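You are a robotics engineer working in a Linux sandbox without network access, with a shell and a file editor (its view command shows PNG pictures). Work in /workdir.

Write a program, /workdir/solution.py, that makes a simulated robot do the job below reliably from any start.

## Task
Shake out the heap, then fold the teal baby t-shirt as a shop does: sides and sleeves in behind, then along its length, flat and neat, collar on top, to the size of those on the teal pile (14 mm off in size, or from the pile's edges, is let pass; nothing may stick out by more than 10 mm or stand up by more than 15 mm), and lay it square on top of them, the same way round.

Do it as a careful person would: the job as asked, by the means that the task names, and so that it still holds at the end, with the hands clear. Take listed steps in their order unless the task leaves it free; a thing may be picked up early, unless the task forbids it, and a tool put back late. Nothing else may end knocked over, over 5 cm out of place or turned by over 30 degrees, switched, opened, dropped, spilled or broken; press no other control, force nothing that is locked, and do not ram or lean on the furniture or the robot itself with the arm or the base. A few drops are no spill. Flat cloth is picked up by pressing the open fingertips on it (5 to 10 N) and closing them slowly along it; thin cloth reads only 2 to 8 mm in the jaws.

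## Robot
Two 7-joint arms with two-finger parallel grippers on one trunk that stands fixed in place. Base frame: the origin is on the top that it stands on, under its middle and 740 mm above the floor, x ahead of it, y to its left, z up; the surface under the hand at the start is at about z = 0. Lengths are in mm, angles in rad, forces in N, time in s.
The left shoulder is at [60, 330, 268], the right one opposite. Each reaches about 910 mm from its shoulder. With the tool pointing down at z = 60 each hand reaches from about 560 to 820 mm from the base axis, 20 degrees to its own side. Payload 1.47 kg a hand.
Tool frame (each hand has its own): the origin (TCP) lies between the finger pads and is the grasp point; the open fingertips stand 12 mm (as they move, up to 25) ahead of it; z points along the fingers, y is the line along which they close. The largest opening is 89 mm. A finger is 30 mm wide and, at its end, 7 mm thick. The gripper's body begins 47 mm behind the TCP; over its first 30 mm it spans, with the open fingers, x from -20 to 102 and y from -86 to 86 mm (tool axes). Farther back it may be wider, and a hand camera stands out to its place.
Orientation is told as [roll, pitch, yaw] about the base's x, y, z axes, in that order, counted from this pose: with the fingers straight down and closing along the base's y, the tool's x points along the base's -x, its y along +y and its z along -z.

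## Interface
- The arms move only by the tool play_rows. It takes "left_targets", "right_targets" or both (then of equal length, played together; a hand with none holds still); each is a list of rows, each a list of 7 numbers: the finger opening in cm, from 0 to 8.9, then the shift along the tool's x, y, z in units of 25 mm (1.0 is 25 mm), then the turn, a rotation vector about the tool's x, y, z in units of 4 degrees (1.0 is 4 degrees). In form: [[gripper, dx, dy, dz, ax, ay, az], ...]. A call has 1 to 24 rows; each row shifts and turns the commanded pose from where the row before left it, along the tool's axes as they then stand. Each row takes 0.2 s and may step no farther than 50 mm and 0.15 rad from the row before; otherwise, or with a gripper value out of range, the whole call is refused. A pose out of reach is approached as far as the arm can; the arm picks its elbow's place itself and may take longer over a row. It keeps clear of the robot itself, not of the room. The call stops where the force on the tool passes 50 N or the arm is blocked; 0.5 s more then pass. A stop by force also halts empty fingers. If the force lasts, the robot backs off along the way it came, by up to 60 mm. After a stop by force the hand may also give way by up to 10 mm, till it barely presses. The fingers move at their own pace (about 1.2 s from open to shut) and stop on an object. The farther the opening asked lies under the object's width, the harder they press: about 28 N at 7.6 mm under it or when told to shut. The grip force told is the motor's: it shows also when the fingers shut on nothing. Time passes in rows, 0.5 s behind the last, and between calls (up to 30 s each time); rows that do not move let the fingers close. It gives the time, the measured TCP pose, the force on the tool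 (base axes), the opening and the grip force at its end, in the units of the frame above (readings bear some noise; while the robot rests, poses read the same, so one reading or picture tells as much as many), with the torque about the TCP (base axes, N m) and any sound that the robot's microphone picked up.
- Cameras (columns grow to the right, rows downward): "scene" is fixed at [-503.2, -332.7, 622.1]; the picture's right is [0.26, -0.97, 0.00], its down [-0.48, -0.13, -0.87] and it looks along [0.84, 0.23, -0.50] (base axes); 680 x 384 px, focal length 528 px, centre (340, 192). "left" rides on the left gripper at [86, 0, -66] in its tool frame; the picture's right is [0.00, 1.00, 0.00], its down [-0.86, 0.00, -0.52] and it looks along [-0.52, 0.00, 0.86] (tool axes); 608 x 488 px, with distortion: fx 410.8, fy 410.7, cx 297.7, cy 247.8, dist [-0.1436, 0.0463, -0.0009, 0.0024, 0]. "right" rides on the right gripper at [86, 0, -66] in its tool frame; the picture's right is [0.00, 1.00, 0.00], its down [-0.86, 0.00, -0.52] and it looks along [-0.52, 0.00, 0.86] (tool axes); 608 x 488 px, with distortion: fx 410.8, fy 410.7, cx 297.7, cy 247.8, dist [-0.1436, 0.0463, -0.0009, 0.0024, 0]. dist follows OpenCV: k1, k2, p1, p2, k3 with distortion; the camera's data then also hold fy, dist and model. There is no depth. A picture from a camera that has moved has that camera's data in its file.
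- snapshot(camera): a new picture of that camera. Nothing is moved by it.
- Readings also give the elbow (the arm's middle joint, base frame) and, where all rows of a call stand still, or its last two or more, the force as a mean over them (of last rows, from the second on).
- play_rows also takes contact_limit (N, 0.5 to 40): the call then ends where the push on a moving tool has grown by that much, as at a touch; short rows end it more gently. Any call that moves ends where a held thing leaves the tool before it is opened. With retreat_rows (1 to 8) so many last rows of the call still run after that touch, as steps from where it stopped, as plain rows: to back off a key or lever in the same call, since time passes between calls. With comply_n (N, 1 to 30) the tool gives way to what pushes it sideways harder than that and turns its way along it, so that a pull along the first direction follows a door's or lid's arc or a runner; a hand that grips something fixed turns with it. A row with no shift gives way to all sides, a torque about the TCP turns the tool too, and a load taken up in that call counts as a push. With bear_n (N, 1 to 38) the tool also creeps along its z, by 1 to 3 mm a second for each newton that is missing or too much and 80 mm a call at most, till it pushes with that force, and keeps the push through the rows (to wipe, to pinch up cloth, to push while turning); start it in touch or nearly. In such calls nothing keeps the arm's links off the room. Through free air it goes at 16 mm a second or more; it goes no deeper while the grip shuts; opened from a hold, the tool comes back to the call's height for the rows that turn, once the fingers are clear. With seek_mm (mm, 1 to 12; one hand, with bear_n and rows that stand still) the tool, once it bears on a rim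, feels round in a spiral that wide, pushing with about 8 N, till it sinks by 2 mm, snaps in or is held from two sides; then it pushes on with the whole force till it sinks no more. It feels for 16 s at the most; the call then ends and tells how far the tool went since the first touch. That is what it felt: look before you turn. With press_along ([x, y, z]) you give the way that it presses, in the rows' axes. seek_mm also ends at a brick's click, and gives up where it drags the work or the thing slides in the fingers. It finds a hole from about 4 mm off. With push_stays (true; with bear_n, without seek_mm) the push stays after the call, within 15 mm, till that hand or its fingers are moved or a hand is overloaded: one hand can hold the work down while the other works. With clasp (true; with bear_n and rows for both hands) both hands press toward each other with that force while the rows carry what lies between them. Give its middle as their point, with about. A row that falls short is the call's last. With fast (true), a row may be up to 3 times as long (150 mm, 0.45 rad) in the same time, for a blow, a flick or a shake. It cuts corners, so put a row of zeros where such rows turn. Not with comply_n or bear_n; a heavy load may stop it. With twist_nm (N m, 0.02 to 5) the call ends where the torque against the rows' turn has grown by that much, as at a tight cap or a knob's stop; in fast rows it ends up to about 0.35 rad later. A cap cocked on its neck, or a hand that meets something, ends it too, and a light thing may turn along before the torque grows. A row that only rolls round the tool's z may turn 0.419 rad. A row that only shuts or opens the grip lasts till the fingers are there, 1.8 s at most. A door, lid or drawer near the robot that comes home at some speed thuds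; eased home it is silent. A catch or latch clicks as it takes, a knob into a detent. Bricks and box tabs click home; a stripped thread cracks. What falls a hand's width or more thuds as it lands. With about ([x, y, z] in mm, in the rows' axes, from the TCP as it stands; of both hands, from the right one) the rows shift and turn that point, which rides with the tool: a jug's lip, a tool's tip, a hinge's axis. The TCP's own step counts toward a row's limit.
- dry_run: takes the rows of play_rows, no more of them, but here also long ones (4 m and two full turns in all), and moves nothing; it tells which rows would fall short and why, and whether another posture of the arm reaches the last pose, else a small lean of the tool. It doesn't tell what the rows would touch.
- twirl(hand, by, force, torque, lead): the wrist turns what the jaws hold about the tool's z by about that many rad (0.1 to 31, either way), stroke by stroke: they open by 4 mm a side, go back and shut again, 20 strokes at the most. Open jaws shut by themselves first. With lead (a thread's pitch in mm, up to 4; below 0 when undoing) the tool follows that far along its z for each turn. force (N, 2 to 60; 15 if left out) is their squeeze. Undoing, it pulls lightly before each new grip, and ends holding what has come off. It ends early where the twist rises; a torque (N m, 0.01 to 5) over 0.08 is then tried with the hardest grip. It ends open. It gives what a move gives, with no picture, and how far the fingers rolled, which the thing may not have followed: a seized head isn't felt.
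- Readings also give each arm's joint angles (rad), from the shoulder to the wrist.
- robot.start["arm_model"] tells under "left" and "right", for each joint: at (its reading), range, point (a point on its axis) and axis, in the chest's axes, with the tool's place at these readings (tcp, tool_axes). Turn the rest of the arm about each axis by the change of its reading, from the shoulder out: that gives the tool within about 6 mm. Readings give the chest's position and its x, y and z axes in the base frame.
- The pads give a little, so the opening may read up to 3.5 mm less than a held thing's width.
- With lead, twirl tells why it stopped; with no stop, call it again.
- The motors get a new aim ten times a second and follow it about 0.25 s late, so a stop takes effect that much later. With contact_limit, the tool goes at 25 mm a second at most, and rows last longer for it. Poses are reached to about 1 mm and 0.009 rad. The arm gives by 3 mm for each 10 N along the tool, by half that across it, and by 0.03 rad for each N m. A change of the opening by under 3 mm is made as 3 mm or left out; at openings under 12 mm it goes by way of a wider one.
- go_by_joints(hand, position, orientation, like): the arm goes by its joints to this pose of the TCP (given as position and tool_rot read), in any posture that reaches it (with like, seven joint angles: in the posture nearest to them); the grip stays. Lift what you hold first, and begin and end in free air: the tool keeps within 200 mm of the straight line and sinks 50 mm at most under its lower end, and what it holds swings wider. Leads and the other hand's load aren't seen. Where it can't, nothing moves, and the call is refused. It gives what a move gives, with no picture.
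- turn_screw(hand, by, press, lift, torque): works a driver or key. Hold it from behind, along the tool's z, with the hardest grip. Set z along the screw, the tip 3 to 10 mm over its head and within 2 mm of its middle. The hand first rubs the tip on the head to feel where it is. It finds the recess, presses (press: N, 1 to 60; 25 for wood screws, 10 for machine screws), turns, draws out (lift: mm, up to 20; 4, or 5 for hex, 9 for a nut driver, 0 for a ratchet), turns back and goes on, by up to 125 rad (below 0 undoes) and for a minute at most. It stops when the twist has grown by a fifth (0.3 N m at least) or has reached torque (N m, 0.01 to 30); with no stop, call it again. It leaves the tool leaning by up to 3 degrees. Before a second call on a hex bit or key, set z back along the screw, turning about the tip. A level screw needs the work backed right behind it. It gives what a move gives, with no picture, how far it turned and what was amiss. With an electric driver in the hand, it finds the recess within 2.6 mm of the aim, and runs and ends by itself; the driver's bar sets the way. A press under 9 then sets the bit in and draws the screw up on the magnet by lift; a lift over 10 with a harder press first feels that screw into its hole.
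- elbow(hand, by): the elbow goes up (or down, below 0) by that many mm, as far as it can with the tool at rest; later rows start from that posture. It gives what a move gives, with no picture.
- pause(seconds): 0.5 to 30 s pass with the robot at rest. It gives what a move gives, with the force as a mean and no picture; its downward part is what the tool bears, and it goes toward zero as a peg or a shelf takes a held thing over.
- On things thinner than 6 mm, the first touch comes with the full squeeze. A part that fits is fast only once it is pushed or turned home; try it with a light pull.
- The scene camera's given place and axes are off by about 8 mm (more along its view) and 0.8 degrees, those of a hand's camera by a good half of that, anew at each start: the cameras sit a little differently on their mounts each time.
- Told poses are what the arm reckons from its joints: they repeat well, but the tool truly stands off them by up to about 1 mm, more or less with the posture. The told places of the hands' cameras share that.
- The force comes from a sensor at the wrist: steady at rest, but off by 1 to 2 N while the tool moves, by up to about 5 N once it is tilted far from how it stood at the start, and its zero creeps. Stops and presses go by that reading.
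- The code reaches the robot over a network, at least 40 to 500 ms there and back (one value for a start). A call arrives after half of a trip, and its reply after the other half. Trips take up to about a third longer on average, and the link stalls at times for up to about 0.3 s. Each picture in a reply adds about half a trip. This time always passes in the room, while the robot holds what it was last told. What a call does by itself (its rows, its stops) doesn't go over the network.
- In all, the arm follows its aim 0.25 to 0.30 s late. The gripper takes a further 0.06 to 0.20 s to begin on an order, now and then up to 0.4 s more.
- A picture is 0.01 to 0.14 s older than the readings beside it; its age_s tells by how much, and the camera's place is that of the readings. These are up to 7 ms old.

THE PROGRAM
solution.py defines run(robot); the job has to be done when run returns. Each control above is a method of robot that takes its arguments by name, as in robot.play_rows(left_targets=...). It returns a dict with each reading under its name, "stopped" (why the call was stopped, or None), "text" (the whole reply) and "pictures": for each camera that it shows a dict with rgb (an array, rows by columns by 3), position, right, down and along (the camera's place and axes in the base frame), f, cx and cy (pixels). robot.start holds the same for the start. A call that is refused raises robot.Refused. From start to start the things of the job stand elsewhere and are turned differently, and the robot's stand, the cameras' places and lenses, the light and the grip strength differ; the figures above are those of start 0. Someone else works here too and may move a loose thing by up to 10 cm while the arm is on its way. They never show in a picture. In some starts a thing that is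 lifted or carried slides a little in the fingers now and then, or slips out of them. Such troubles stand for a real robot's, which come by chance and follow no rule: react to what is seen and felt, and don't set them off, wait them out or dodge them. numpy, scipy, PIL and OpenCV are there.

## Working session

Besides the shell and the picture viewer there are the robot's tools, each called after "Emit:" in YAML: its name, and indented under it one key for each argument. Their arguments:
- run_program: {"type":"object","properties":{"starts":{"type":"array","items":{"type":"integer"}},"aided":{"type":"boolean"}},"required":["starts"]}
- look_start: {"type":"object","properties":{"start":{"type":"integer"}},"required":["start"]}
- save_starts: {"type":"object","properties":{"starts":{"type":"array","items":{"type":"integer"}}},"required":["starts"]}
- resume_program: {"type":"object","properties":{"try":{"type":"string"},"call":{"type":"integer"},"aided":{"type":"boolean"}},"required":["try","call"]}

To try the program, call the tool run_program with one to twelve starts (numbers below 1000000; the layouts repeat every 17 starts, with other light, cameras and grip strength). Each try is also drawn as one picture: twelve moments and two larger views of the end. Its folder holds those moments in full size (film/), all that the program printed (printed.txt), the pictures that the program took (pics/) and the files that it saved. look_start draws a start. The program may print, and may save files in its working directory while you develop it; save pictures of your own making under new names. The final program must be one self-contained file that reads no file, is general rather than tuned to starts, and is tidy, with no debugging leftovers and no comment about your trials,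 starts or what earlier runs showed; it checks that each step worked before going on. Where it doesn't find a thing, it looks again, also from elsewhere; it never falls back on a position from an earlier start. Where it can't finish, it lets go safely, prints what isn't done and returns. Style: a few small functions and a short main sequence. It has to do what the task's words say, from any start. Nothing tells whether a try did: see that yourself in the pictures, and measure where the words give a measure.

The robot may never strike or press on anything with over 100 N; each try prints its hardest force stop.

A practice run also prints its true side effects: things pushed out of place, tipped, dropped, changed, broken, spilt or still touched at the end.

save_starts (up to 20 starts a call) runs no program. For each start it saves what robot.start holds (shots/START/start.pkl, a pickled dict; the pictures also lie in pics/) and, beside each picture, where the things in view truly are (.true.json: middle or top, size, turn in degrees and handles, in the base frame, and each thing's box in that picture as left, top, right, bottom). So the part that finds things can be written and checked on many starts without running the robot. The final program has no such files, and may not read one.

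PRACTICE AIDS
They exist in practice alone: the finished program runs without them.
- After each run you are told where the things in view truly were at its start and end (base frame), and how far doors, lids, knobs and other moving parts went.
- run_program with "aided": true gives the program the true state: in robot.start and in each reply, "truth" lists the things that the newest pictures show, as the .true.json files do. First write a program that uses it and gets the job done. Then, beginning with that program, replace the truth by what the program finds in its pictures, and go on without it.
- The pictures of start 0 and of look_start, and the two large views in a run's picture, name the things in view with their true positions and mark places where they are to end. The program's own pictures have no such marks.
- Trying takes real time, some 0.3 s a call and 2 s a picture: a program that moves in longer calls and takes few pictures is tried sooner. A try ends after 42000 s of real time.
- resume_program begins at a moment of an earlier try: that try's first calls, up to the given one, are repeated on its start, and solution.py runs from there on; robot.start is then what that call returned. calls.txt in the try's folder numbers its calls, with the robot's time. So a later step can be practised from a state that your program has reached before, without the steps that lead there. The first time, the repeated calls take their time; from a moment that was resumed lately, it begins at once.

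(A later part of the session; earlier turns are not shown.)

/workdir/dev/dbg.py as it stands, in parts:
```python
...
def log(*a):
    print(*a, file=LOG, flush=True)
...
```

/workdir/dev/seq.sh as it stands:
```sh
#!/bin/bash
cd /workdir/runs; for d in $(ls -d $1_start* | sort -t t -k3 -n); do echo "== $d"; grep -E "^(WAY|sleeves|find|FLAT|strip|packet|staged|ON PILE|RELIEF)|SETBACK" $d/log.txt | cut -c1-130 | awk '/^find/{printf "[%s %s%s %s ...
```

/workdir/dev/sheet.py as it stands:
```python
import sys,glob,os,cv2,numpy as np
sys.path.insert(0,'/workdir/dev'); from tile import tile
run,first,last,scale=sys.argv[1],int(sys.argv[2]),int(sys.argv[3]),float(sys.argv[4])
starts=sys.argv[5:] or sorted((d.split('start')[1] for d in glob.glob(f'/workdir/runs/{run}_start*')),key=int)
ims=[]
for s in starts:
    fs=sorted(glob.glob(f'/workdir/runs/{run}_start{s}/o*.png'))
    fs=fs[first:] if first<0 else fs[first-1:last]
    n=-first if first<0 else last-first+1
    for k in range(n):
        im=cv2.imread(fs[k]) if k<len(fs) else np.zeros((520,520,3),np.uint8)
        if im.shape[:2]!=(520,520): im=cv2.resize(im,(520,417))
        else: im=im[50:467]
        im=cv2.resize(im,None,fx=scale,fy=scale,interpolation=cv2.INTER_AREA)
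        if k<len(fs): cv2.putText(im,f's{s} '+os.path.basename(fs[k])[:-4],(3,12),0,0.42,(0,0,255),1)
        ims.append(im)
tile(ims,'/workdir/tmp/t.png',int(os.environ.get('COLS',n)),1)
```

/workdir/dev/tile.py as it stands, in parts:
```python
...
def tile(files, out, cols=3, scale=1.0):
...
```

Emit:
run_program:
  starts: [0,1,3,4,5,6,7,8,9,10,11,12]
  aided: true

```text
start 0: the program ran to its end; ended at 268 s after 106 calls; force stops 0; side effects: none; picture: runs/030_start0/film.png
truly, at the start (base frame, mm): teal baby t-shirt middle [133.0, -106.0, 32.0], its own corners (two of the hem, then the upper outer ends) [[86.0, -141.0, 2.0], [119.0, -129.0, 2.0], [216.0, -157.0, 5.0], [98.0, -33.0, 6.0]], the middle of its top edge [217.0, -61.0, 8.0], 23% lying open; box leaflet middle [537.0, 180.0, 133.0], turned -90.0 degrees; purple washcloth middle [469.0, -359.0, 28.0], its own corners [[479.0, -351.0, 11.0], [563.0, -323.0, 19.0], [568.0, -302.0, 27.0], [359.0, -298.0, 27.0]], 25% lying open; small wicker basket middle [463.0, -350.0, 35.0], turned -90.0 degrees; folded baby t-shirt middle [245.0, -573.0, 30.0], turned -99.0 degrees; filler leaflet middle [537.0, -670.0, 133.0], turned -90.0 degrees; folded baby t-shirt middle [253.0, -578.0, 10.0], turned -101.0 degrees
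truly, at the end (base frame, mm): teal baby t-shirt middle [263.0, 10.0, 6.0], its own corners (two of the hem, then the upper outer ends) [[111.0, 145.0, 11.0], [100.0, -106.0, 11.0], [338.0, -196.0, 8.0], [355.0, 181.0, 10.0]], the middle of its top edge [266.0, 10.0, 6.0], 72% lying open; box leaflet middle [537.0, 180.0, 133.0], turned -90.0 degrees; small wicker basket middle [463.0, -350.0, 35.0], turned -90.0 degrees; purple washcloth middle [469.0, -359.0, 28.0], its own corners [[479.0, -351.0, 11.0], [563.0, -323.0, 19.0], [568.0, -302.0, 27.0], [359.0, -298.0, 27.0]], 25% lying open; folded baby t-shirt middle [253.0, -578.0, 10.0], turned -101.0 degrees; folded baby t-shirt middle [245.0, -573.0, 30.0], turned -99.0 degrees
SETBACK the shirt would not spread out flat
t 268.2 real 3145

start 1: the program ran to its end; ended at 180 s after 75 calls; force stops 0; side effects: none; picture: runs/030_start1/film.png
truly, at the start (base frame, mm): teal baby t-shirt middle [133.0, -106.0, 32.0], its own corners (two of the hem, then the upper outer ends) [[86.0, -141.0, 2.0], [119.0, -129.0, 2.0], [216.0, -157.0, 5.0], [98.0, -33.0, 6.0]], the middle of its top edge [217.0, -61.0, 8.0], 23% lying open; purple washcloth middle [469.0, -359.0, 28.0], its own corners [[479.0, -351.0, 11.0], [563.0, -323.0, 19.0], [568.0, -302.0, 27.0], [359.0, -298.0, 27.0]], 25% lying open; small wicker basket middle [463.0, -350.0, 35.0], turned -90.0 degrees; box leaflet middle [537.0, 180.0, 133.0], turned -90.0 degrees; filler leaflet middle [537.0, -670.0, 133.0], turned -90.0 degrees; folded baby t-shirt middle [184.0, -528.0, 30.0], turned -63.0 degrees; folded baby t-shirt middle [189.0, -517.0, 10.0], turned -66.0 degrees
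truly, at the end (base frame, mm): teal baby t-shirt middle [285.0, -13.0, 5.0], its own corners (two of the hem, then the upper outer ends) [[120.0, -155.0, 2.0], [106.0, 107.0, 9.0], [367.0, 185.0, 12.0], [356.0, -177.0, 6.0]], the middle of its top edge [405.0, -6.0, 24.0], 87% lying open; folded baby t-shirt middle [184.0, -528.0, 30.0], turned -63.0 degrees; folded baby t-shirt middle [189.0, -517.0, 10.0], turned -66.0 degrees; purple washcloth middle [469.0, -359.0, 28.0], its own corners [[479.0, -351.0, 11.0], [563.0, -323.0, 19.0], [568.0, -302.0, 27.0], [359.0, -298.0, 27.0]], 25% lying open; small wicker basket middle [463.0, -350.0, 35.0], turned -90.0 degrees; filler leaflet middle [537.0, -670.0, 133.0], turned -90.0 degrees
SETBACK the left hand fell short by 106 mm
t 180.0 real 1807

start 3: the program ran to its end; ended at 171 s after 73 calls; force stops 0; side effects: none; picture: runs/030_start3/film.png
truly, at the start (base frame, mm): teal baby t-shirt middle [133.0, -106.0, 32.0], its own corners (two of the hem, then the upper outer ends) [[86.0, -142.0, 2.0], [119.0, -129.0, 2.0], [216.0, -157.0, 5.0], [98.0, -33.0, 6.0]], the middle of its top edge [217.0, -61.0, 8.0], 23% lying open; purple washcloth middle [469.0, -359.0, 28.0], its own corners [[479.0, -351.0, 11.0], [563.0, -323.0, 19.0], [568.0, -302.0, 27.0], [359.0, -298.0, 27.0]], 25% lying open; small wicker basket middle [463.0, -350.0, 35.0], turned -90.0 degrees; filler leaflet middle [537.0, -670.0, 133.0], turned -90.0 degrees; box leaflet middle [537.0, 180.0, 133.0], turned -90.0 degrees; folded baby t-shirt middle [178.0, -530.0, 30.0], turned -107.0 degrees; folded baby t-shirt middle [186.0, -537.0, 10.0], turned -109.0 degrees
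truly, at the end (base frame, mm): teal baby t-shirt middle [282.0, -3.0, 5.0], its own corners (two of the hem, then the upper outer ends) [[110.0, -136.0, 2.0], [109.0, 123.0, 10.0], [326.0, 168.0, 15.0], [319.0, -181.0, 18.0]], the middle of its top edge [406.0, 7.0, 17.0], 86% lying open; folded baby t-shirt middle [178.0, -530.0, 30.0], turned -107.0 degrees; folded baby t-shirt middle [186.0, -537.0, 10.0], turned -109.0 degrees; purple washcloth middle [469.0, -359.0, 28.0], its own corners [[479.0, -351.0, 11.0], [563.0, -323.0, 19.0], [568.0, -302.0, 27.0], [359.0, -298.0, 27.0]], 25% lying open; small wicker basket middle [463.0, -350.0, 35.0], turned -90.0 degrees; filler leaflet middle [537.0, -670.0, 133.0], turned -90.0 degrees
SETBACK there is no room to turn the collar back
t 171.2 real 1856

start 4: the program ran to its end; ended at 279 s after 106 calls; force stops 0; side effects: none; picture: runs/030_start4/film.png
truly, at the start (base frame, mm): teal baby t-shirt middle [133.0, -106.0, 32.0], its own corners (two of the hem, then the upper outer ends) [[86.0, -141.0, 2.0], [119.0, -129.0, 2.0], [216.0, -157.0, 5.0], [98.0, -33.0, 6.0]], the middle of its top edge [217.0, -61.0, 8.0], 23% lying open; box leaflet middle [537.0, 180.0, 133.0], turned -90.0 degrees; filler leaflet middle [537.0, -670.0, 133.0], turned -90.0 degrees; folded baby t-shirt middle [218.0, -594.0, 30.0], turned -111.0 degrees; folded baby t-shirt middle [226.0, -598.0, 10.0], turned -113.0 degrees; purple washcloth middle [469.0, -359.0, 28.0], its own corners [[479.0, -351.0, 11.0], [563.0, -323.0, 19.0], [568.0, -302.0, 27.0], [359.0, -298.0, 27.0]], 25% lying open; small wicker basket middle [463.0, -350.0, 35.0], turned -90.0 degrees
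truly, at the end (base frame, mm): teal baby t-shirt middle [257.0, 0.0, 5.0], its own corners (two of the hem, then the upper outer ends) [[100.0, 132.0, 2.0], [92.0, -127.0, 9.0], [350.0, -203.0, 11.0], [348.0, 202.0, 18.0]], the middle of its top edge [265.0, -1.0, 10.0], 75% lying open; box leaflet middle [537.0, 180.0, 133.0], turned -90.0 degrees; small wicker basket middle [463.0, -350.0, 35.0], turned -90.0 degrees; purple washcloth middle [469.0, -359.0, 28.0], its own corners [[479.0, -351.0, 11.0], [563.0, -323.0, 19.0], [568.0, -302.0, 27.0], [359.0, -298.0, 27.0]], 25% lying open; folded baby t-shirt middle [226.0, -598.0, 10.0], turned -113.0 degrees; folded baby t-shirt middle [218.0, -594.0, 30.0], turned -111.0 degrees
SETBACK the shirt would not spread out flat
t 279.0 real 3566

start 5: the program ran to its end; ended at 178 s after 73 calls; force stops 0; side effects: none; picture: runs/030_start5/film.png
truly, at the start (base frame, mm): teal baby t-shirt middle [133.0, -106.0, 32.0], its own corners (two of the hem, then the upper outer ends) [[86.0, -141.0, 2.0], [119.0, -129.0, 2.0], [216.0, -157.0, 5.0], [98.0, -33.0, 6.0]], the middle of its top edge [217.0, -61.0, 8.0], 23% lying open; filler leaflet middle [537.0, -670.0, 133.0], turned -90.0 degrees; folded baby t-shirt middle [179.0, -545.0, 30.0], turned -118.0 degrees; purple washcloth middle [469.0, -359.0, 28.0], its own corners [[479.0, -351.0, 11.0], [563.0, -323.0, 19.0], [568.0, -302.0, 27.0], [359.0, -298.0, 27.0]], 25% lying open; small wicker basket middle [463.0, -350.0, 35.0], turned -90.0 degrees; folded baby t-shirt middle [187.0, -547.0, 10.0], turned -120.0 degrees; box leaflet middle [537.0, 180.0, 133.0], turned -90.0 degrees
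truly, at the end (base frame, mm): teal baby t-shirt middle [285.0, -13.0, 5.0], its own corners (two of the hem, then the upper outer ends) [[120.0, -156.0, 4.0], [106.0, 104.0, 7.0], [365.0, 189.0, 7.0], [345.0, -180.0, 9.0]], the middle of its top edge [385.0, 0.0, 10.0], 86% lying open; folded baby t-shirt middle [179.0, -545.0, 30.0], turned -118.0 degrees; folded baby t-shirt middle [187.0, -547.0, 10.0], turned -120.0 degrees; purple washcloth middle [469.0, -359.0, 28.0], its own corners [[479.0, -351.0, 11.0], [563.0, -323.0, 19.0], [568.0, -302.0, 27.0], [359.0, -298.0, 27.0]], 25% lying open; small wicker basket middle [463.0, -350.0, 35.0], turned -90.0 degrees; filler leaflet middle [537.0, -670.0, 133.0], turned -90.0 degrees
SETBACK there is no room to turn the collar back
t 178.2 real 2071

start 6: the program ran to its end; ended at 271 s after 110 calls; force stops 0; side effects: none; picture: runs/030_start6/film.png
truly, at the start (base frame, mm): teal baby t-shirt middle [133.0, -106.0, 32.0], its own corners (two of the hem, then the upper outer ends) [[86.0, -142.0, 2.0], [119.0, -129.0, 2.0], [216.0, -157.0, 5.0], [98.0, -33.0, 6.0]], the middle of its top edge [217.0, -61.0, 8.0], 23% lying open; folded baby t-shirt middle [202.0, -480.0, 30.0], turned -96.0 degrees; purple washcloth middle [469.0, -359.0, 28.0], its own corners [[479.0, -351.0, 11.0], [563.0, -323.0, 19.0], [568.0, -302.0, 27.0], [359.0, -298.0, 27.0]], 25% lying open; small wicker basket middle [463.0, -350.0, 35.0], turned -90.0 degrees; folded baby t-shirt middle [210.0, -483.0, 10.0], turned -99.0 degrees; box leaflet middle [537.0, 180.0, 133.0], turned -90.0 degrees; filler leaflet middle [537.0, -670.0, 133.0], turned -90.0 degrees
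truly, at the end (base frame, mm): teal baby t-shirt middle [241.0, 24.0, 11.0], its own corners (two of the hem, then the upper outer ends) [[293.0, 14.0, 2.0], [279.0, 178.0, 2.0], [257.0, 190.0, 19.0], [201.0, -187.0, 6.0]], the middle of its top edge [303.0, -10.0, 31.0], 47% lying open; box leaflet middle [537.0, 180.0, 133.0], turned -90.0 degrees
SETBACK the shirt would not spread out flat
t 270.9 real 3254

start 7: the program ran to its end; ended at 306 s after 114 calls; force stops 0; side effects: none; picture: runs/030_start7/film.png
truly, at the start (base frame, mm): teal baby t-shirt middle [133.0, -106.0, 32.0], its own corners (two of the hem, then the upper outer ends) [[86.0, -141.0, 2.0], [119.0, -129.0, 2.0], [216.0, -157.0, 5.0], [98.0, -33.0, 6.0]], the middle of its top edge [217.0, -61.0, 8.0], 23% lying open; filler leaflet middle [537.0, -670.0, 133.0], turned -90.0 degrees; purple washcloth middle [469.0, -359.0, 28.0], its own corners [[479.0, -351.0, 11.0], [563.0, -323.0, 19.0], [568.0, -302.0, 27.0], [359.0, -298.0, 27.0]], 25% lying open; small wicker basket middle [463.0, -350.0, 35.0], turned -90.0 degrees; box leaflet middle [537.0, 180.0, 133.0], turned -90.0 degrees; folded baby t-shirt middle [167.0, -495.0, 30.0], turned -109.0 degrees; folded baby t-shirt middle [175.0, -500.0, 10.0], turned -112.0 degrees
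truly, at the end (base frame, mm): teal baby t-shirt middle [255.0, -16.0, 12.0], its own corners (two of the hem, then the upper outer ends) [[262.0, 61.0, 2.0], [248.0, 204.0, 7.0], [221.0, 30.0, 1.0], [317.0, -152.0, 1.0]], the middle of its top edge [247.0, -129.0, 2.0], 49% lying open; box leaflet middle [537.0, 180.0, 133.0], turned -90.0 degrees
SETBACK the shirt would not spread out flat
t 305.5 real 3647

start 8: the program ran to its end; ended at 224 s after 95 calls; force stops 0; side effects: none; picture: runs/030_start8/film.png
truly, at the start (base frame, mm): teal baby t-shirt middle [133.0, -106.0, 32.0], its own corners (two of the hem, then the upper outer ends) [[86.0, -142.0, 2.0], [119.0, -129.0, 2.0], [216.0, -157.0, 5.0], [98.0, -33.0, 6.0]], the middle of its top edge [217.0, -61.0, 8.0], 23% lying open; box leaflet middle [537.0, 180.0, 133.0], turned -90.0 degrees; purple washcloth middle [469.0, -359.0, 28.0], its own corners [[479.0, -351.0, 11.0], [563.0, -323.0, 19.0], [568.0, -302.0, 27.0], [359.0, -298.0, 27.0]], 25% lying open; small wicker basket middle [463.0, -350.0, 35.0], turned -90.0 degrees; folded baby t-shirt middle [191.0, -510.0, 30.0], turned -64.0 degrees; filler leaflet middle [537.0, -670.0, 133.0], turned -90.0 degrees; folded baby t-shirt middle [196.0, -498.0, 10.0], turned -67.0 degrees
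truly, at the end (base frame, mm): teal baby t-shirt middle [277.0, -3.0, 7.0], its own corners (two of the hem, then the upper outer ends) [[103.0, -44.0, 15.0], [111.0, 31.0, 14.0], [366.0, -28.0, 10.0], [341.0, 12.0, 22.0]], the middle of its top edge [433.0, -9.0, 2.0], 57% lying open; folded baby t-shirt middle [191.0, -510.0, 30.0], turned -64.0 degrees; folded baby t-shirt middle [196.0, -498.0, 10.0], turned -67.0 degrees; purple washcloth middle [469.0, -359.0, 28.0], its own corners [[479.0, -351.0, 11.0], [563.0, -323.0, 19.0], [568.0, -302.0, 27.0], [359.0, -298.0, 27.0]], 25% lying open; small wicker basket middle [463.0, -350.0, 35.0], turned -90.0 degrees; filler leaflet middle [537.0, -670.0, 133.0], turned -90.0 degrees
SETBACK there is no room to fold the shirt in half
t 224.1 real 2175

start 9: the program ran to its end; ended at 284 s after 106 calls; force stops 0; side effects: none; picture: runs/030_start9/film.png
truly, at the start (base frame, mm): teal baby t-shirt middle [133.0, -106.0, 32.0], its own corners (two of the hem, then the upper outer ends) [[86.0, -142.0, 2.0], [119.0, -129.0, 2.0], [216.0, -157.0, 5.0], [98.0, -33.0, 6.0]], the middle of its top edge [217.0, -61.0, 8.0], 23% lying open; box leaflet middle [537.0, 180.0, 133.0], turned -90.0 degrees; filler leaflet middle [537.0, -670.0, 133.0], turned -90.0 degrees; folded baby t-shirt middle [222.0, -595.0, 30.0], turned -64.0 degrees; purple washcloth middle [469.0, -359.0, 28.0], its own corners [[479.0, -351.0, 11.0], [563.0, -323.0, 19.0], [568.0, -302.0, 27.0], [359.0, -298.0, 27.0]], 25% lying open; small wicker basket middle [463.0, -350.0, 35.0], turned -90.0 degrees; folded baby t-shirt middle [227.0, -583.0, 10.0], turned -67.0 degrees
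truly, at the end (base frame, mm): teal baby t-shirt middle [259.0, 3.0, 5.0], its own corners (two of the hem, then the upper outer ends) [[99.0, 138.0, 2.0], [103.0, -121.0, 6.0], [348.0, -202.0, 9.0], [346.0, 204.0, 12.0]], the middle of its top edge [266.0, -1.0, 8.0], 76% lying open; box leaflet middle [537.0, 180.0, 133.0], turned -90.0 degrees; small wicker basket middle [463.0, -350.0, 35.0], turned -90.0 degrees; purple washcloth middle [469.0, -359.0, 28.0], its own corners [[479.0, -351.0, 11.0], [563.0, -323.0, 19.0], [568.0, -302.0, 27.0], [359.0, -298.0, 27.0]], 25% lying open; folded baby t-shirt middle [227.0, -583.0, 10.0], turned -67.0 degrees; folded baby t-shirt middle [222.0, -595.0, 30.0], turned -64.0 degrees
SETBACK the shirt would not spread out flat
t 284.0 real 3574

start 10: the program ran to its end; ended at 307 s after 109 calls; force stops 0; side effects: none; picture: runs/030_start10/film.png
truly, at the start (base frame, mm): teal baby t-shirt middle [133.0, -106.0, 32.0], its own corners (two of the hem, then the upper outer ends) [[86.0, -142.0, 2.0], [119.0, -129.0, 2.0], [216.0, -157.0, 5.0], [98.0, -33.0, 6.0]], the middle of its top edge [217.0, -61.0, 8.0], 23% lying open; filler leaflet middle [537.0, -670.0, 133.0], turned -90.0 degrees; box leaflet middle [537.0, 180.0, 133.0], turned -90.0 degrees; folded baby t-shirt middle [182.0, -533.0, 30.0], turned -94.0 degrees; folded baby t-shirt middle [191.0, -534.0, 10.0], turned -97.0 degrees; purple washcloth middle [469.0, -359.0, 28.0], its own corners [[479.0, -351.0, 11.0], [563.0, -323.0, 19.0], [568.0, -302.0, 27.0], [359.0, -298.0, 27.0]], 25% lying open; small wicker basket middle [463.0, -350.0, 35.0], turned -90.0 degrees
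truly, at the end (base frame, mm): teal baby t-shirt middle [256.0, -19.0, 11.0], its own corners (two of the hem, then the upper outer ends) [[262.0, 15.0, 2.0], [149.0, -178.0, 3.0], [335.0, -172.0, 1.0], [244.0, 187.0, 13.0]], the middle of its top edge [258.0, -6.0, 10.0], 52% lying open; box leaflet middle [537.0, 180.0, 133.0], turned -90.0 degrees
SETBACK the shirt would not spread out flat
t 307.3 real 3695

start 11: the program ran to its end; ended at 221 s after 97 calls; force stops 0; side effects: none; picture: runs/030_start11/film.png
truly, at the start (base frame, mm): teal baby t-shirt middle [133.0, -106.0, 32.0], its own corners (two of the hem, then the upper outer ends) [[86.0, -141.0, 2.0], [119.0, -129.0, 2.0], [216.0, -157.0, 5.0], [98.0, -33.0, 6.0]], the middle of its top edge [217.0, -61.0, 8.0], 23% lying open; box leaflet middle [537.0, 180.0, 133.0], turned -90.0 degrees; filler leaflet middle [537.0, -670.0, 133.0], turned -90.0 degrees; purple washcloth middle [469.0, -359.0, 28.0], its own corners [[479.0, -351.0, 11.0], [563.0, -323.0, 19.0], [568.0, -302.0, 27.0], [359.0, -298.0, 27.0]], 25% lying open; small wicker basket middle [463.0, -350.0, 35.0], turned -90.0 degrees; folded baby t-shirt middle [227.0, -591.0, 30.0], turned -102.0 degrees; folded baby t-shirt middle [235.0, -597.0, 10.0], turned -105.0 degrees
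truly, at the end (base frame, mm): teal baby t-shirt middle [281.0, 1.0, 7.0], its own corners (two of the hem, then the upper outer ends) [[107.0, -33.0, 14.0], [113.0, 48.0, 10.0], [362.0, -28.0, 11.0], [370.0, 22.0, 16.0]], the middle of its top edge [434.0, -5.0, 3.0], 56% lying open; folded baby t-shirt middle [227.0, -591.0, 30.0], turned -102.0 degrees; folded baby t-shirt middle [235.0, -597.0, 10.0], turned -105.0 degrees; purple washcloth middle [469.0, -359.0, 28.0], its own corners [[479.0, -351.0, 11.0], [563.0, -323.0, 19.0], [568.0, -302.0, 27.0], [359.0, -298.0, 27.0]], 25% lying open; small wicker basket middle [463.0, -350.0, 35.0], turned -90.0 degrees
SETBACK there is no room to fold the shirt in half
t 221.0 real 2154

start 12: the program ran to its end; ended at 168 s after 73 calls; force stops 0; side effects: none; picture: runs/030_start12/film.png
truly, at the start (base frame, mm): teal baby t-shirt middle [133.0, -106.0, 32.0], its own corners (two of the hem, then the upper outer ends) [[86.0, -142.0, 2.0], [119.0, -129.0, 2.0], [216.0, -157.0, 5.0], [98.0, -33.0, 6.0]], the middle of its top edge [217.0, -61.0, 8.0], 23% lying open; box leaflet middle [537.0, 180.0, 133.0], turned -90.0 degrees; purple washcloth middle [469.0, -359.0, 28.0], its own corners [[479.0, -351.0, 11.0], [563.0, -323.0, 19.0], [568.0, -302.0, 27.0], [359.0, -298.0, 27.0]], 25% lying open; folded baby t-shirt middle [193.0, -559.0, 30.0], turned -98.0 degrees; filler leaflet middle [537.0, -670.0, 133.0], turned -90.0 degrees; small wicker basket middle [463.0, -350.0, 35.0], turned -90.0 degrees; folded baby t-shirt middle [201.0, -564.0, 10.0], turned -101.0 degrees
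truly, at the end (base frame, mm): teal baby t-shirt middle [280.0, -1.0, 5.0], its own corners (two of the hem, then the upper outer ends) [[110.0, -139.0, 2.0], [105.0, 121.0, 10.0], [365.0, 199.0, 10.0], [314.0, -171.0, 20.0]], the middle of its top edge [377.0, 17.0, 11.0], 87% lying open; folded baby t-shirt middle [193.0, -559.0, 30.0], turned -98.0 degrees; folded baby t-shirt middle [201.0, -564.0, 10.0], turned -101.0 degrees; purple washcloth middle [469.0, -359.0, 28.0], its own corners [[479.0, -351.0, 11.0], [563.0, -323.0, 19.0], [568.0, -302.0, 27.0], [359.0, -298.0, 27.0]], 25% lying open; small wicker basket middle [463.0, -350.0, 35.0], turned -90.0 degrees; filler leaflet middle [537.0, -670.0, 133.0], turned -90.0 degrees
SETBACK there is no room to turn the collar back
t 168.1 real 1628
```

```bash
cd /workdir; dev/seq.sh 030 | grep -v "^$" | cut -c1-330; COLS=8 python3 dev/sheet.py 030 4 7 0.42
```

```text
== 030_start0
[1 up 125.5[2 up 122.5[3 up 106.7 [81.80.]]tip [4 up 77.4 [98.71.]]tips [5 dnH 59.7 [186.194.]]collar [6 dn 63.6 [203.170.]]tip [7 dn 87.0 [155.117.]]tips [8 dn 56.4 [101.126.]]tips 
== 030_start1
[1 up 126.0[2 up 122.6[3 up 106.0 [80.80.]]tip [4 up 75.6 [93.82.]]tips [5 dnH 62.3 [196.186.]]collar [6 dnH 24.4 [181.202.]]tip    SETBACK the left hand fell short by 106 mm | time_s: 180.0 left_position: [130.0, -140.5, 236.5] left_tool_rot: [0.002, 0.0, -2.
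== 030_start3
[1 up 125.6[2 up 121.8[3 up 106.1 [79.81.]]tip [4 up 78.8 [96.89.]]tips [5 dnH 64.9 [189.208.]]collar [6 dnH 25.3 [196.185.]]collar 
== 030_start4
[1 up 125.3[2 up 122.7[3 up 106.9 [81.80.]]tip [4 up 85.2 [72.80.]]tips [5 dnH 58.6 [193.214.]]collar [6 dnH 57.5 [107.95.]]tip [7 dn 72.0 [78.76.]]tips [8 dn 69.7 [222.182.]]tips 
== 030_start5
[1 up 125.8[2 up 122.6[3 up 105.5 [79.81.]]tip [4 up 76.1 [96.78.]]tips [5 dnH 58.5 [195.187.]]collar [6 dnH 30.8 [215.167.]]collar 
== 030_start6
[1 up 125.2[2 up 122.5[3 up 105.4 [79.80.]]tip [4 up 157.9 [140.233.]]tips [5 dnH 57.8 [189.185.]]collar [6 dnH 6.3 [178.201.]]tip [7 dn 108.3 [114.118.]]tips [8 dnH 74.8 [132.129.]]tip 
== 030_start7
[1 up 126.3[2 up 121.5[3 up 107.3 [78.81.]]tip [4 up 82.2 [77.82.]]tips [5 dn 61.6 [203.197.]]tips [6 dn 69.9 [171.220.]]tip [7 up 88.0 [121.96.]]tips [8 upH 46.0 [206.203.]]tip 
== 030_start8
[1 up 126.8[2 up 122.6[3 up 107.1 [81.79.]]tip [4 up 76.5 [95.75.]]tips [5 dnH 56.2 [205.180.]]collar [6 dnH 6.9 [187.206.]] FLAT
[7 dnH 23.5[8 dn 48.8] strip [345. 162.]
== 030_start9
[1 up 127.0[2 up 122.3[3 up 105.5 [79.81.]]tip [4 up 74.5 [98.80.]]tips [5 dnH 56.4 [201.183.]]collar [6 dnH 21.7 [180.205.]]tip [7 dn 73.5 [80.63.]]tips [8 dn 73.5 [251.134.]]tips 
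== 030_start10
[1 up 124.8[2 up 122.1[3 up 105.4 [79.81.]]tip [4 up 92.0 [66.96.]]tips [5 dnH 61.8 [207.199.]]collar [6 dnH 62.7 [109.128.]]tip [7 dn 103.2 [85.95.]]tips [8 upH 60.0 [199.210.]]tip 
== 030_start11
[1 up 125.8[2 up 122.3[3 up 106.7 [79.81.]]tip [4 up 85.0 [115.82.]]tips [5 dnH 59.2 [203.206.]]collar [6 dnH 9.0 [206.211.]] FLAT
[7 dnH 23.5[8 dn 47.6] strip [346. 165.]
== 030_start12
[1 up 125.6[2 up 123.2[3 up 105.5 [79.81.]]tip [4 up 90.1 [106.83.]]tips [5 dnH 62.1 [196.204.]]collar [6 dnH 28.9 [194.209.]]collar 
```

View /workdir/tmp/t.png

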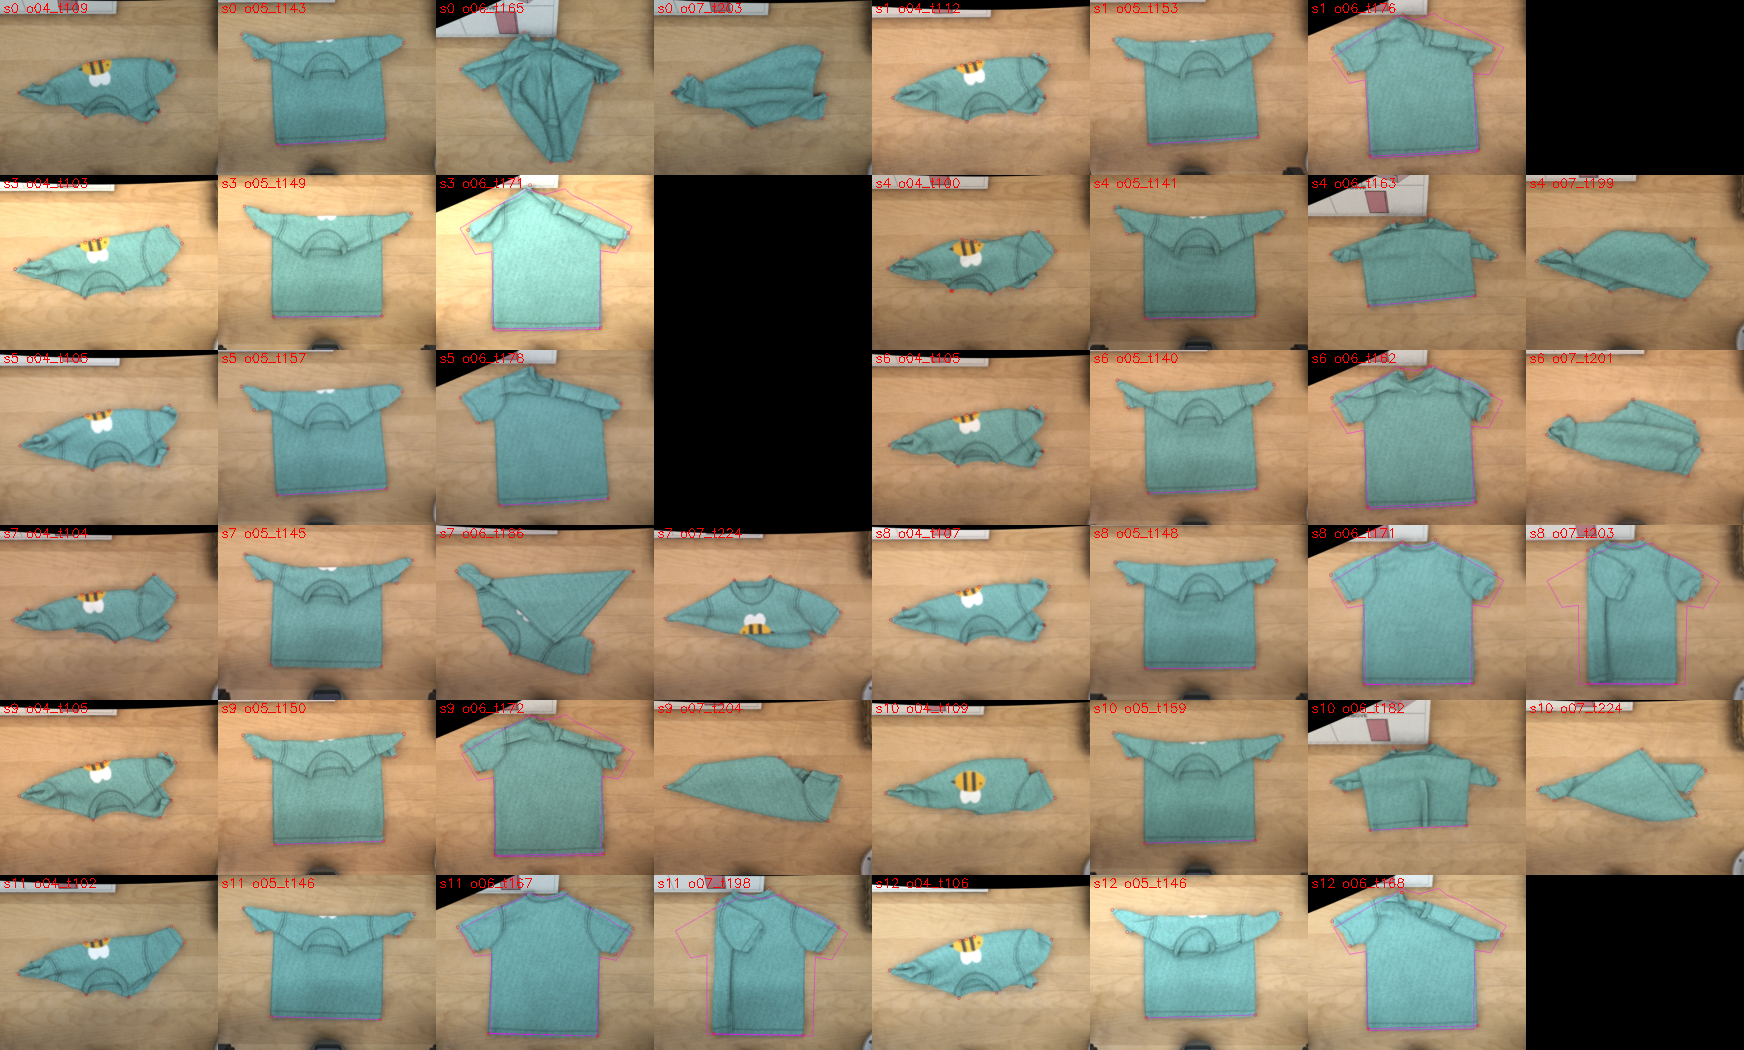

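```bash
cd /workdir; python3 - <<'E'
import sys,glob,cv2; sys.path.insert(0,'dev'); from tile import tile
ims=[]
for s in (1,5,11,3,9,12):
    for k in ('05','06'):
        im=cv2.imread(glob.glob(f'runs/030_start{s}/o{k}_*')[0])[60:300,30:490].copy(); cv2.putText(im,f's{s} {k}',(3,14),0,.5,(0,0,255)); ims.append(im)
tile(ims,'tmp/t.png',4,1)
E
for s in 0 1 3 4 5 6 8 9 10 11 12; do echo -n "s$s "; grep -A7 "^collar" runs/030_start$s/log.txt | head -8 | grep -E "^collar|mv t" | sed -n '1p;3p;4p' | cut -c1-100 | sed 's/real=[0-9]*//' | tr '\n' ' '; grep -B1 "^find 5" runs/030_start$s/log.txt | head -1 | sed 's/.*\]\] \(\[[^]]*\]\) .* top.*/\1/'; done; grep -A12 "WAY tips" runs/030_start11/log.txt | cut -c1-200 | head -12; grep -B8 "SETBACK" runs/030_start1/log.txt | cut -c1-420
```

```text
s0 collar 242.0 [276.  -9.]   mv t=152.1  l cmd[302, -7, 27, 95, 0, 0] got[302, -8, 29] yaw95 w4.4 F[-2, 0, 4]    mv t=154.6  l cmd[395, 1, 31, 95, 0, 0] got[395, 1, 32] yaw95 w4.4 F[0, 0, 2]  [264, -11, 6]
s1 collar 239.0 [270.  -9.]   mv t=162.1  l cmd[296, -7, 29, 95, 0, 0] got[295, -6, 30] yaw96 w3.5 F[-1, 0, 3]    mv t=164.5  l cmd[396, 3, 31, 95, 0, 0] got[396, 3, 32] yaw96 w2.4 F[0, 0, 0]  [265, -22, 6]
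s3 collar 239.0 [265.  -5.]   mv t=158.6  l cmd[291, -5, 30, 90, 0, 0] got[291, -5, 31] yaw90 w3.1 F[0, 0, 1]    mv t=160.9  l cmd[402, -5, 31, 90, 0, 0] got[402, -5, 32] yaw90 w3.1 F[0, 0, 2]  [250, 3, 9]
s4 collar 240.0 [255.  -2.]   mv t=149.3  l cmd[281, -2, 27, 90, 0, 0] got[281, -2, 29] yaw90 w6.1 F[-2, 0, 6]    mv t=151.5  l cmd[391, -2, 31, 90, 0, 0] got[393, -3, 33] yaw90 w4.5 F[0, 1, 5]  [248, 4, 6]
s5 collar 244.0 [276.  -9.]   mv t=165.4  l cmd[302, -6, 29, 95, 0, 0] got[303, -6, 30] yaw96 w2.9 F[-1, 0, 2]    mv t=167.8  l cmd[392, 2, 31, 95, 0, 0] got[392, 2, 32] yaw96 w2.5 F[0, 0, 1]  [260, -14, 6]
s6 collar 241.0 [271.  -9.]   mv t=149.1  l cmd[297, -8, 30, 94, 0, 0] got[297, -8, 30] yaw94 w2.4 F[0, 0, 0]    mv t=151.3  l cmd[394, -2, 31, 94, 0, 0] got[394, -2, 32] yaw94 w2.4 F[0, 0, 0]  [269, -14, 6]
s8 collar 244.0 [271.  -2.]   mv t=157.2  l cmd[297, -1, 29, 92, 0, 0] got[298, 0, 29] yaw93 w2.9 F[0, 0, 1]    mv t=159.5  l cmd[398, 3, 31, 92, 0, 0] got[399, 3, 32] yaw92 w2.3 F[0, 0, 0]  [264, -12, 6]
s9 collar 244.0 [275.  -8.]   mv t=158.9  l cmd[301, -7, 30, 93, 0, 0] got[302, -7, 31] yaw93 w2.7 F[0, 0, 0]    mv t=161.2  l cmd[391, -2, 31, 93, 0, 0] got[391, -3, 33] yaw93 w2.7 F[0, 0, 3]  [268, -18, 6]
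s10 collar 237.0 [259.  -3.]   mv t=167.9  l cmd[285, -2, 27, 91, 0, 0] got[284, -3, 29] yaw91 w6.5 F[-1, 0, 5]    mv t=170.3  l cmd[400, 0, 31, 91, 0, 0] got[401, 0, 33] yaw91 w5.7 F[-1, 1, 4]  [255, 3, 6]
s11 collar 242.0 [267.   0.]   mv t=154.0  l cmd[293, -1, 29, 88, 0, 0] got[294, -1, 30] yaw88 w5.3 F[-1, 0, 3]    mv t=156.2  l cmd[399, -4, 31, 88, 0, 0] got[399, -4, 33] yaw88 w3.2 F[-1, 1, 2]  [257, 7, 6]
s12 collar 240.0 [268.  -1.]   mv t=154.7  l cmd[294, 0, 30, 93, 0, 0] got[294, 0, 30] yaw92 w2.4 F[0, 0, 0]    mv t=156.9  l cmd[392, 5, 31, 93, 0, 0] got[393, 4, 32] yaw92 w2.4 F[0, 0, 0]  [248, 8, 14]
WAY tips
  mv swing left [252, 188, 260, 101, 0, 30] dt4.4 J[0.6, -0.9, 0.0, 2.6, 0.0, 1.4, -0.7] 
  mv swing right [323, -181, 260, 281, 0, 30] dt2.0 J[0.5, -0.6, 0.0, 2.5, 0.0, 1.3, -1.2] 
  mv t=110.0 real=773 l cmd[252, 188, 131, 101, 0, 30] got[252, 189, 130] yaw101 w36.8 F[0, 0, 0] r cmd[323, -181, 131, 281, 0, 30] got[323, -181, 131] yaw-79 w44.9 F[0, 0, 0] 
  SLOW t_torque: [0.05, -0.05, 0.0] right_gripper_width: 3.9 right_finger_force: 7.4 right_joint angles: [0.513, -0.077, 0.003, 2.845, -0.009, 0.367, -1.236] right_elbow: [85.9, -314.9, 563.8] left jo
  mv t=124.2 real=1178 r cmd[323, -181, 25, 281, 0, 0] got[325, -180, 27] yaw-79 w3.9 F[1, 0, 5] l cmd[252, 188, 25, 101, 0, 0] got[252, 188, 25] yaw101 w4.8 F[0, 0, 2] 
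  mv t=126.8 real=1267 r cmd[256, -188, 345, 270, 0, 0] got[256, -189, 345] yaw-90 w3.9 F[0, 0, 0] l cmd[256, 188, 345, 90, 0, 0] got[256, 188, 346] yaw90 w4.8 F[0, 0, 0] 
  mv t=129.7 real=1355 r cmd[256, -188, 345, 270, 0, 0] got[256, -188, 345] yaw-90 w3.9 F[0, 0, 0] l cmd[256, 188, 345, 90, 0, 0] got[256, 188, 345] yaw90 w4.8 F[0, 0, 0] 
  mv t=133.1 real=1470 r cmd[345, -188, 31, 270, 0, 0] got[345, -188, 31] yaw-90 w3.9 F[0, 0, 1] l cmd[345, 188, 31, 90, 0, 0] got[345, 188, 31] yaw90 w4.8 F[0, 0, 0] 
  mv t=135.5 real=1526 r cmd[367, -188, 141, 270, 0, 24] got[367, -188, 141] yaw-90 w23.9 F[0, 0, 0] l cmd[367, 188, 141, 90, 0, 24] got[367, 188, 141] yaw90 w23.7 F[0, 0, 0] 
  mv t=136.8 real=1528 l cmd[367, 188, 260, 90, 0, 24] got[367, 188, 261] yaw90 w23.7 F[0, 0, 0] r cmd[367, -188, 260, 270, 0, 24] got[367, -188, 260] yaw-90 w23.9 F[0, 0, 0] 
  mv swing left [198, 0, 429, 180, 20, 89] dt3.7 J[1.5, -0.4, -0.0, 1.9, -0.4, 1.6, 1.4] 
   truth [[120, -155, 2], [106, 107, 9], [367, 185, 12], [356, -177, 6]] [405, -6, 24] 0.87 top 29.0 corners [[106, 107, 9], [120, -155, 2], [364, -180, 21], [361, 193, 8]]
  mv t=175.8 real=1802 l cmd[214, -30, 469, 205, 20, 89] got[214, -30, 468] yaw-155 w88.8 F[0, 0, 0] r cmd[260, -460, 340, 180, 0, 89] got[260, -460, 340] yaw-180 w88.3 F[0, 0, 0] 
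   truth [[120, -155, 2], [106, 107, 9], [367, 185, 12], [356, -177, 6]] [405, -6, 24] 0.87 top 29.0 corners [[106, 107, 9], [120, -155, 2], [364, -180, 21], [361, 193, 8]]
find 6 [266.  -6.] 85449 whole  hem [[104.0, 107.0], [119.0, -152.0]] 1.0 misfit 24.4
sleeves [181. 202.]
  assign least 33 {'left': [130.0, -140.0, 25.0, 229.0]}
WAY tip
  mv swing left [130, -140, 260, 229, 0, 36] dt2.6 J[1.3, 0.0, 0.1, 1.9, -0.0, 1.2, 2.3] 
  SETBACK the left hand fell short by 106 mm | time_s: 180.0 left_position: [130.0, -140.5, 236.5] left_tool_rot: [0.002, 0.0, -2.29] left_ft_force: [0.4, -0.1, 0.0] left_wrist_torque: [0.02, 0.07, 0.01] left_gripper_width: 62.1 left_finger_force: 0.0 left_joint angles: [1.272, 0.014, 0.152, 2.0, -0.003, 1.126, 2.276] left_elbow: [69.1, 274.0, 559.8] left hand out of reach, approached as far as the arm can: row 1 (ro
```

View /workdir/tmp/t.png

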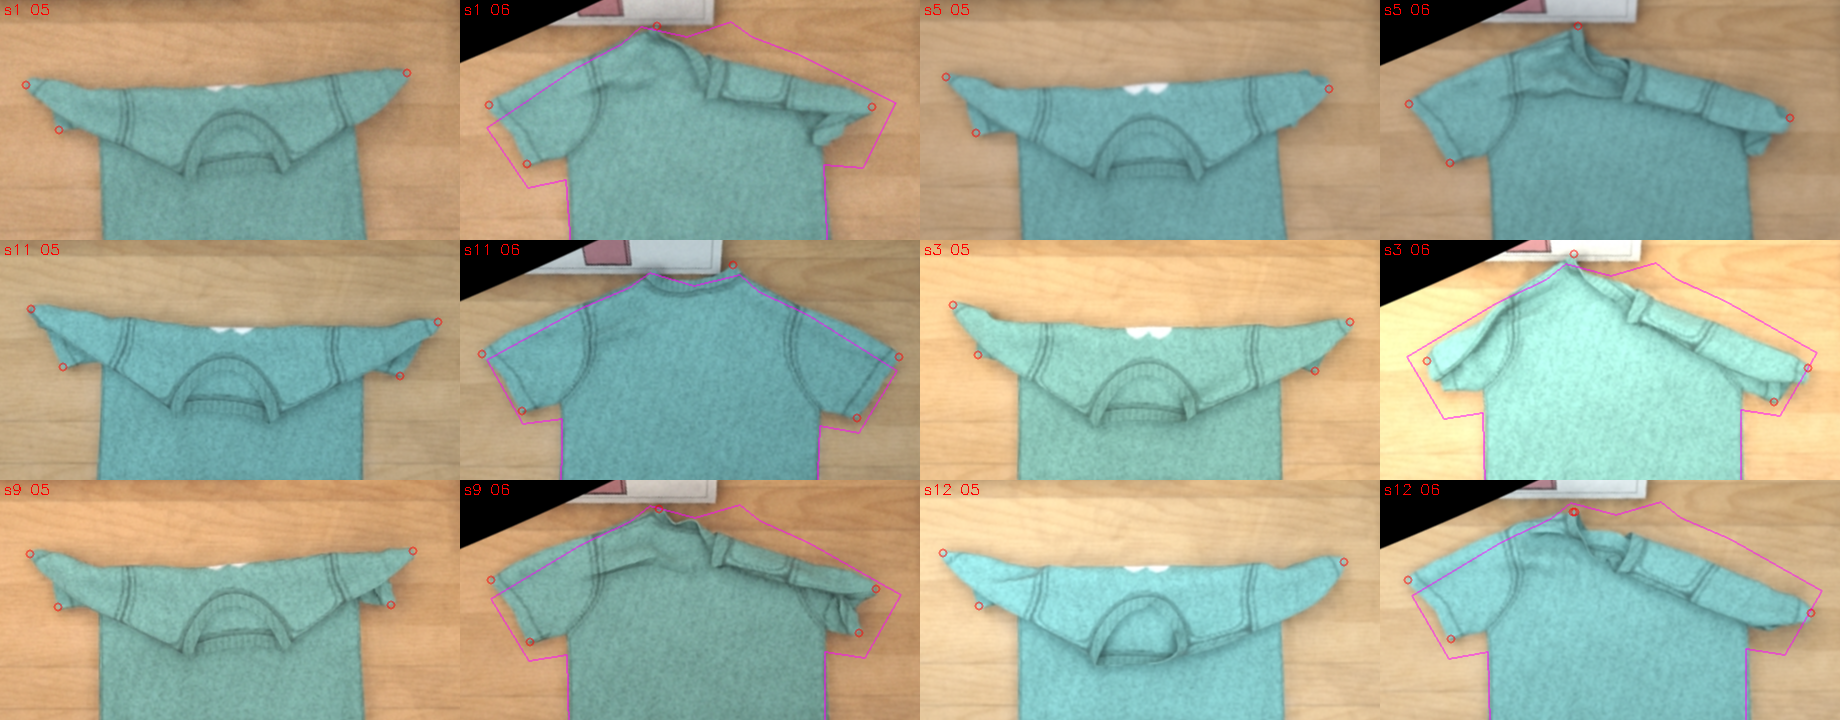

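```bash
cd /workdir; grep -h "SETBACK the" runs/030_start1/log.txt runs/029_start3/log.txt runs/028_start3/log.txt | cut -c1-1100; grep -B3 "SETBACK the" runs/029_start3/log.txt | cut -c1-200 | head -3; python3 - <<'E'
import re,glob
for f in sorted(glob.glob('/workdir/runs/029_start*/log.txt'))[:5]+sorted(glob.glob('/workdir/runs/030_start*/log.txt'))[:4]:
    L=open(f).read().split('\n'); way=None; last=None; out=[]
    for l in L:
        if l.startswith('WAY'): way=l[4:10]
        m=re.match(r'  mv t=([\d.]+) real=(\d+) (.*)',l)
        if m:
            t,r=float(m[1]),int(m[2]); c=re.findall(r'cmd(\[[^\]]*\])',l); c0=eval(c[0])
            if way and c0[5]==0 and c0[2]<32 and last: out.append('%s %.1f/%d'%(way,t-last[0],r-last[1])); way=None
            last=(t,r)
    print(f.split('/')[-2],out)
E
grep -h SLOW runs/030_start11/log.txt | cut -c1-900
```

```text
  SETBACK the left hand fell short by 106 mm | time_s: 180.0 left_position: [130.0, -140.5, 236.5] left_tool_rot: [0.002, 0.0, -2.29] left_ft_force: [0.4, -0.1, 0.0] left_wrist_torque: [0.02, 0.07, 0.01] left_gripper_width: 62.1 left_finger_force: 0.0 left_joint angles: [1.272, 0.014, 0.152, 2.0, -0.003, 1.126, 2.276] left_elbow: [69.1, 274.0, 559.8] left hand out of reach, approached as far as the arm can: row 1 (row 1: the arm would meet the other arm; short by 42.0 mm and 0.0 rad) right_position: [260.1, -460.5, 340.4] right_tool_rot: [-0.003, 0.002, -3.142] right_ft_force: [0.3, 0.2, 0.3] right_wrist_torque: [-0.04, 0.05, -0.01] right_gripper_width: 88.3 right_finger_force: 0.2 right_joint angles: [-0.55, -0.82, -0.019, 2.381, -0.01, 1.583, -0.564] right_elbow: [-92.8, -238.2, 506.1] left joints allow a turn about the tool's z of: [0.524, -0.349] right joints allow a turn about the tool's z of: [0.0, -4.363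] chest position: [0.1, [1.272, 0.014, 0.152, 2.0, -0.003, 1.126, 2.276] [-0.55, -0.82, -0.019, 2.381, -0.01, 1.583, -0.564]
  SETBACK the left hand fell short by 69 mm | time_s: 157.1 left_position: [204.3, -164.5, 199.4] left_tool_rot: [0.0, 0.005, 1.222] left_ft_force: [0.3, 0.3, 0.1] left_wrist_torque: [-0.04, 0.03, -0.01] left_gripper_width: 62.7 left_finger_force: 0.1 left_joint angles: [1.302, 0.173, -0.017, 1.913, 0.007, 1.051, -0.639] left_elbow: [88.1, 232.2, 548.0] left hand out of reach, approached as far as the arm can: row 1 (row 1: the arm would meet the other arm; short by 4.0 mm and 0.0 rad) right_position: [259.8, -459.5, 339.7] right_tool_rot: [-0.003, 0.003, -3.142] right_ft_force: [-0.1, 0.3, -0.2] right_wrist_torque: [-0.02, -0.02, 0.0] right_gripper_width: 88.8 right_finger_force: 0.1 right_joint angles: [-0.548, -0.826, -0.019, 2.386, -0.01, 1.581, -0.56] right_elbow: [-94.0, -237.0, 505.0] left joints allow a turn about the tool's z of: [0.0, -3.665] right joints allow a turn about the tool's z of: [0.0, -4.363] chest position: [0 [1.302, 0.173, -0.017, 1.913, 0.007, 1.051, -0.639] [-0.548, -0.826, -0.019, 2.386, -0.01, 1.581, -0.56]
  SETBACK the left hand fell short by 40 mm | time_s: 217.5 left_position: [171.4, 185.3, 63.7] left_tool_rot: [-0.001, -0.138, -3.112] left_ft_force: [0.4, 0.8, 0.2] left_wrist_torque: [-0.13, 0.04, 0.01] left_gripper_width: 28.0 left_finger_force: 0.1 left_joint angles: [-2.07, 0.759, 2.742, 3.143, -0.234, 0.827, 0.988] left_elbow: [-1.8, 486.0, 514.4] left hand out of reach, approached as far as the arm can: row 7 (row 7: the arm would meet the robot's body; short by 10.0 mm and 0.0 rad) right_position: [382.5, 120.2, 53.5] right_tool_rot: [0.004, 0.0, 0.028] right_ft_force: [-0.1, 0.0, 0.0] right_wrist_torque: [0.01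, -0.02, -0.01] right_gripper_width: 28.3 right_finger_force: 0.1 right_joint angles: [0.632, 0.534, 0.347, 1.885, -0.251, 0.763, -2.053] right_elbow: [204.0, -202.1, 495.1] left joints allow a turn about the tool's z of: [0.0, -2.269] right joints allow a turn about the tool's z of: [5.934, -1.396] chest position: [0 [-2.07, 0.759, 2.742, 3.143, -0.234, 0.827, 0.988] [0.632, 0.534, 0.347, 1.885, -0.251, 0.763, -2.053]
  assign least 53 {'left': [204.0, -165.0, 25.0, 70.0]}
WAY tip
  mv swing left [204, -165, 260, 70, 0, 36] dt4.3 J[1.3, 0.1, -0.0, 1.8, 0.0, 1.2, -0.6] 
029_start0 ['tip 10.4/133', 'tips 9.7/83', 'tips 9.8/78', 'tips 18.8/135', 'g0-l0  10.0/74', 'g0-l1  9.5/52', 'g2-l3  3.7/11']
029_start1 ['tip 5.3/46', 'tips 14.3/130', 'g1-l1  3.9/14', 'g1-l2  3.8/13', 'g2-l0  3.8/13']
029_start10 ['tip 5.2/44', 'tips 14.4/131', 'g1-l3  3.9/15', 'g1-l0  3.8/15', 'g2-l2  3.8/13', 'g2-l3  3.9/23']
029_start11 ['tip 5.0/42', 'tips 14.1/123', 'g2-l0  3.7/16']
029_start12 ['tip 5.1/48', 'tips 14.7/132', 'g3-l1  3.7/15', 'g2-l2  3.8/17', 'g2-l0  3.8/19']
030_start0 ['tip 5.4/141', 'tips 6.2/154', 'collar 3.8/46', 'tip 9.9/145', 'tips 6.5/152', 'tips 9.5/218']
030_start1 ['tip 5.6/133', 'tips 10.0/370', 'collar 3.8/48']
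030_start10 ['tip 5.3/116', 'tips 18.5/543', 'collar 3.7/54', 'tip 5.4/102', 'tips 19.5/400', 'tip 10.4/147']
030_start11 ['tip 5.9/141', 'tips 14.2/405', 'collar 3.7/47']
  SLOW t_torque: [0.05, -0.05, 0.0] right_gripper_width: 3.9 right_finger_force: 7.4 right_joint angles: [0.513, -0.077, 0.003, 2.845, -0.009, 0.367, -1.236] right_elbow: [85.9, -314.9, 563.8] left joints allow a turn about the tool's z of: [3.142, -3.491] right joints allow a turn about the tool's z of: [4.363, -1.745] chest position: [0.1, -0.1, 268.0] chest axes: [[1.0, 0.0, 0.0001], [0.0, 1.0, 0.0], [-0.0001, 0.0, 1.0]]
```

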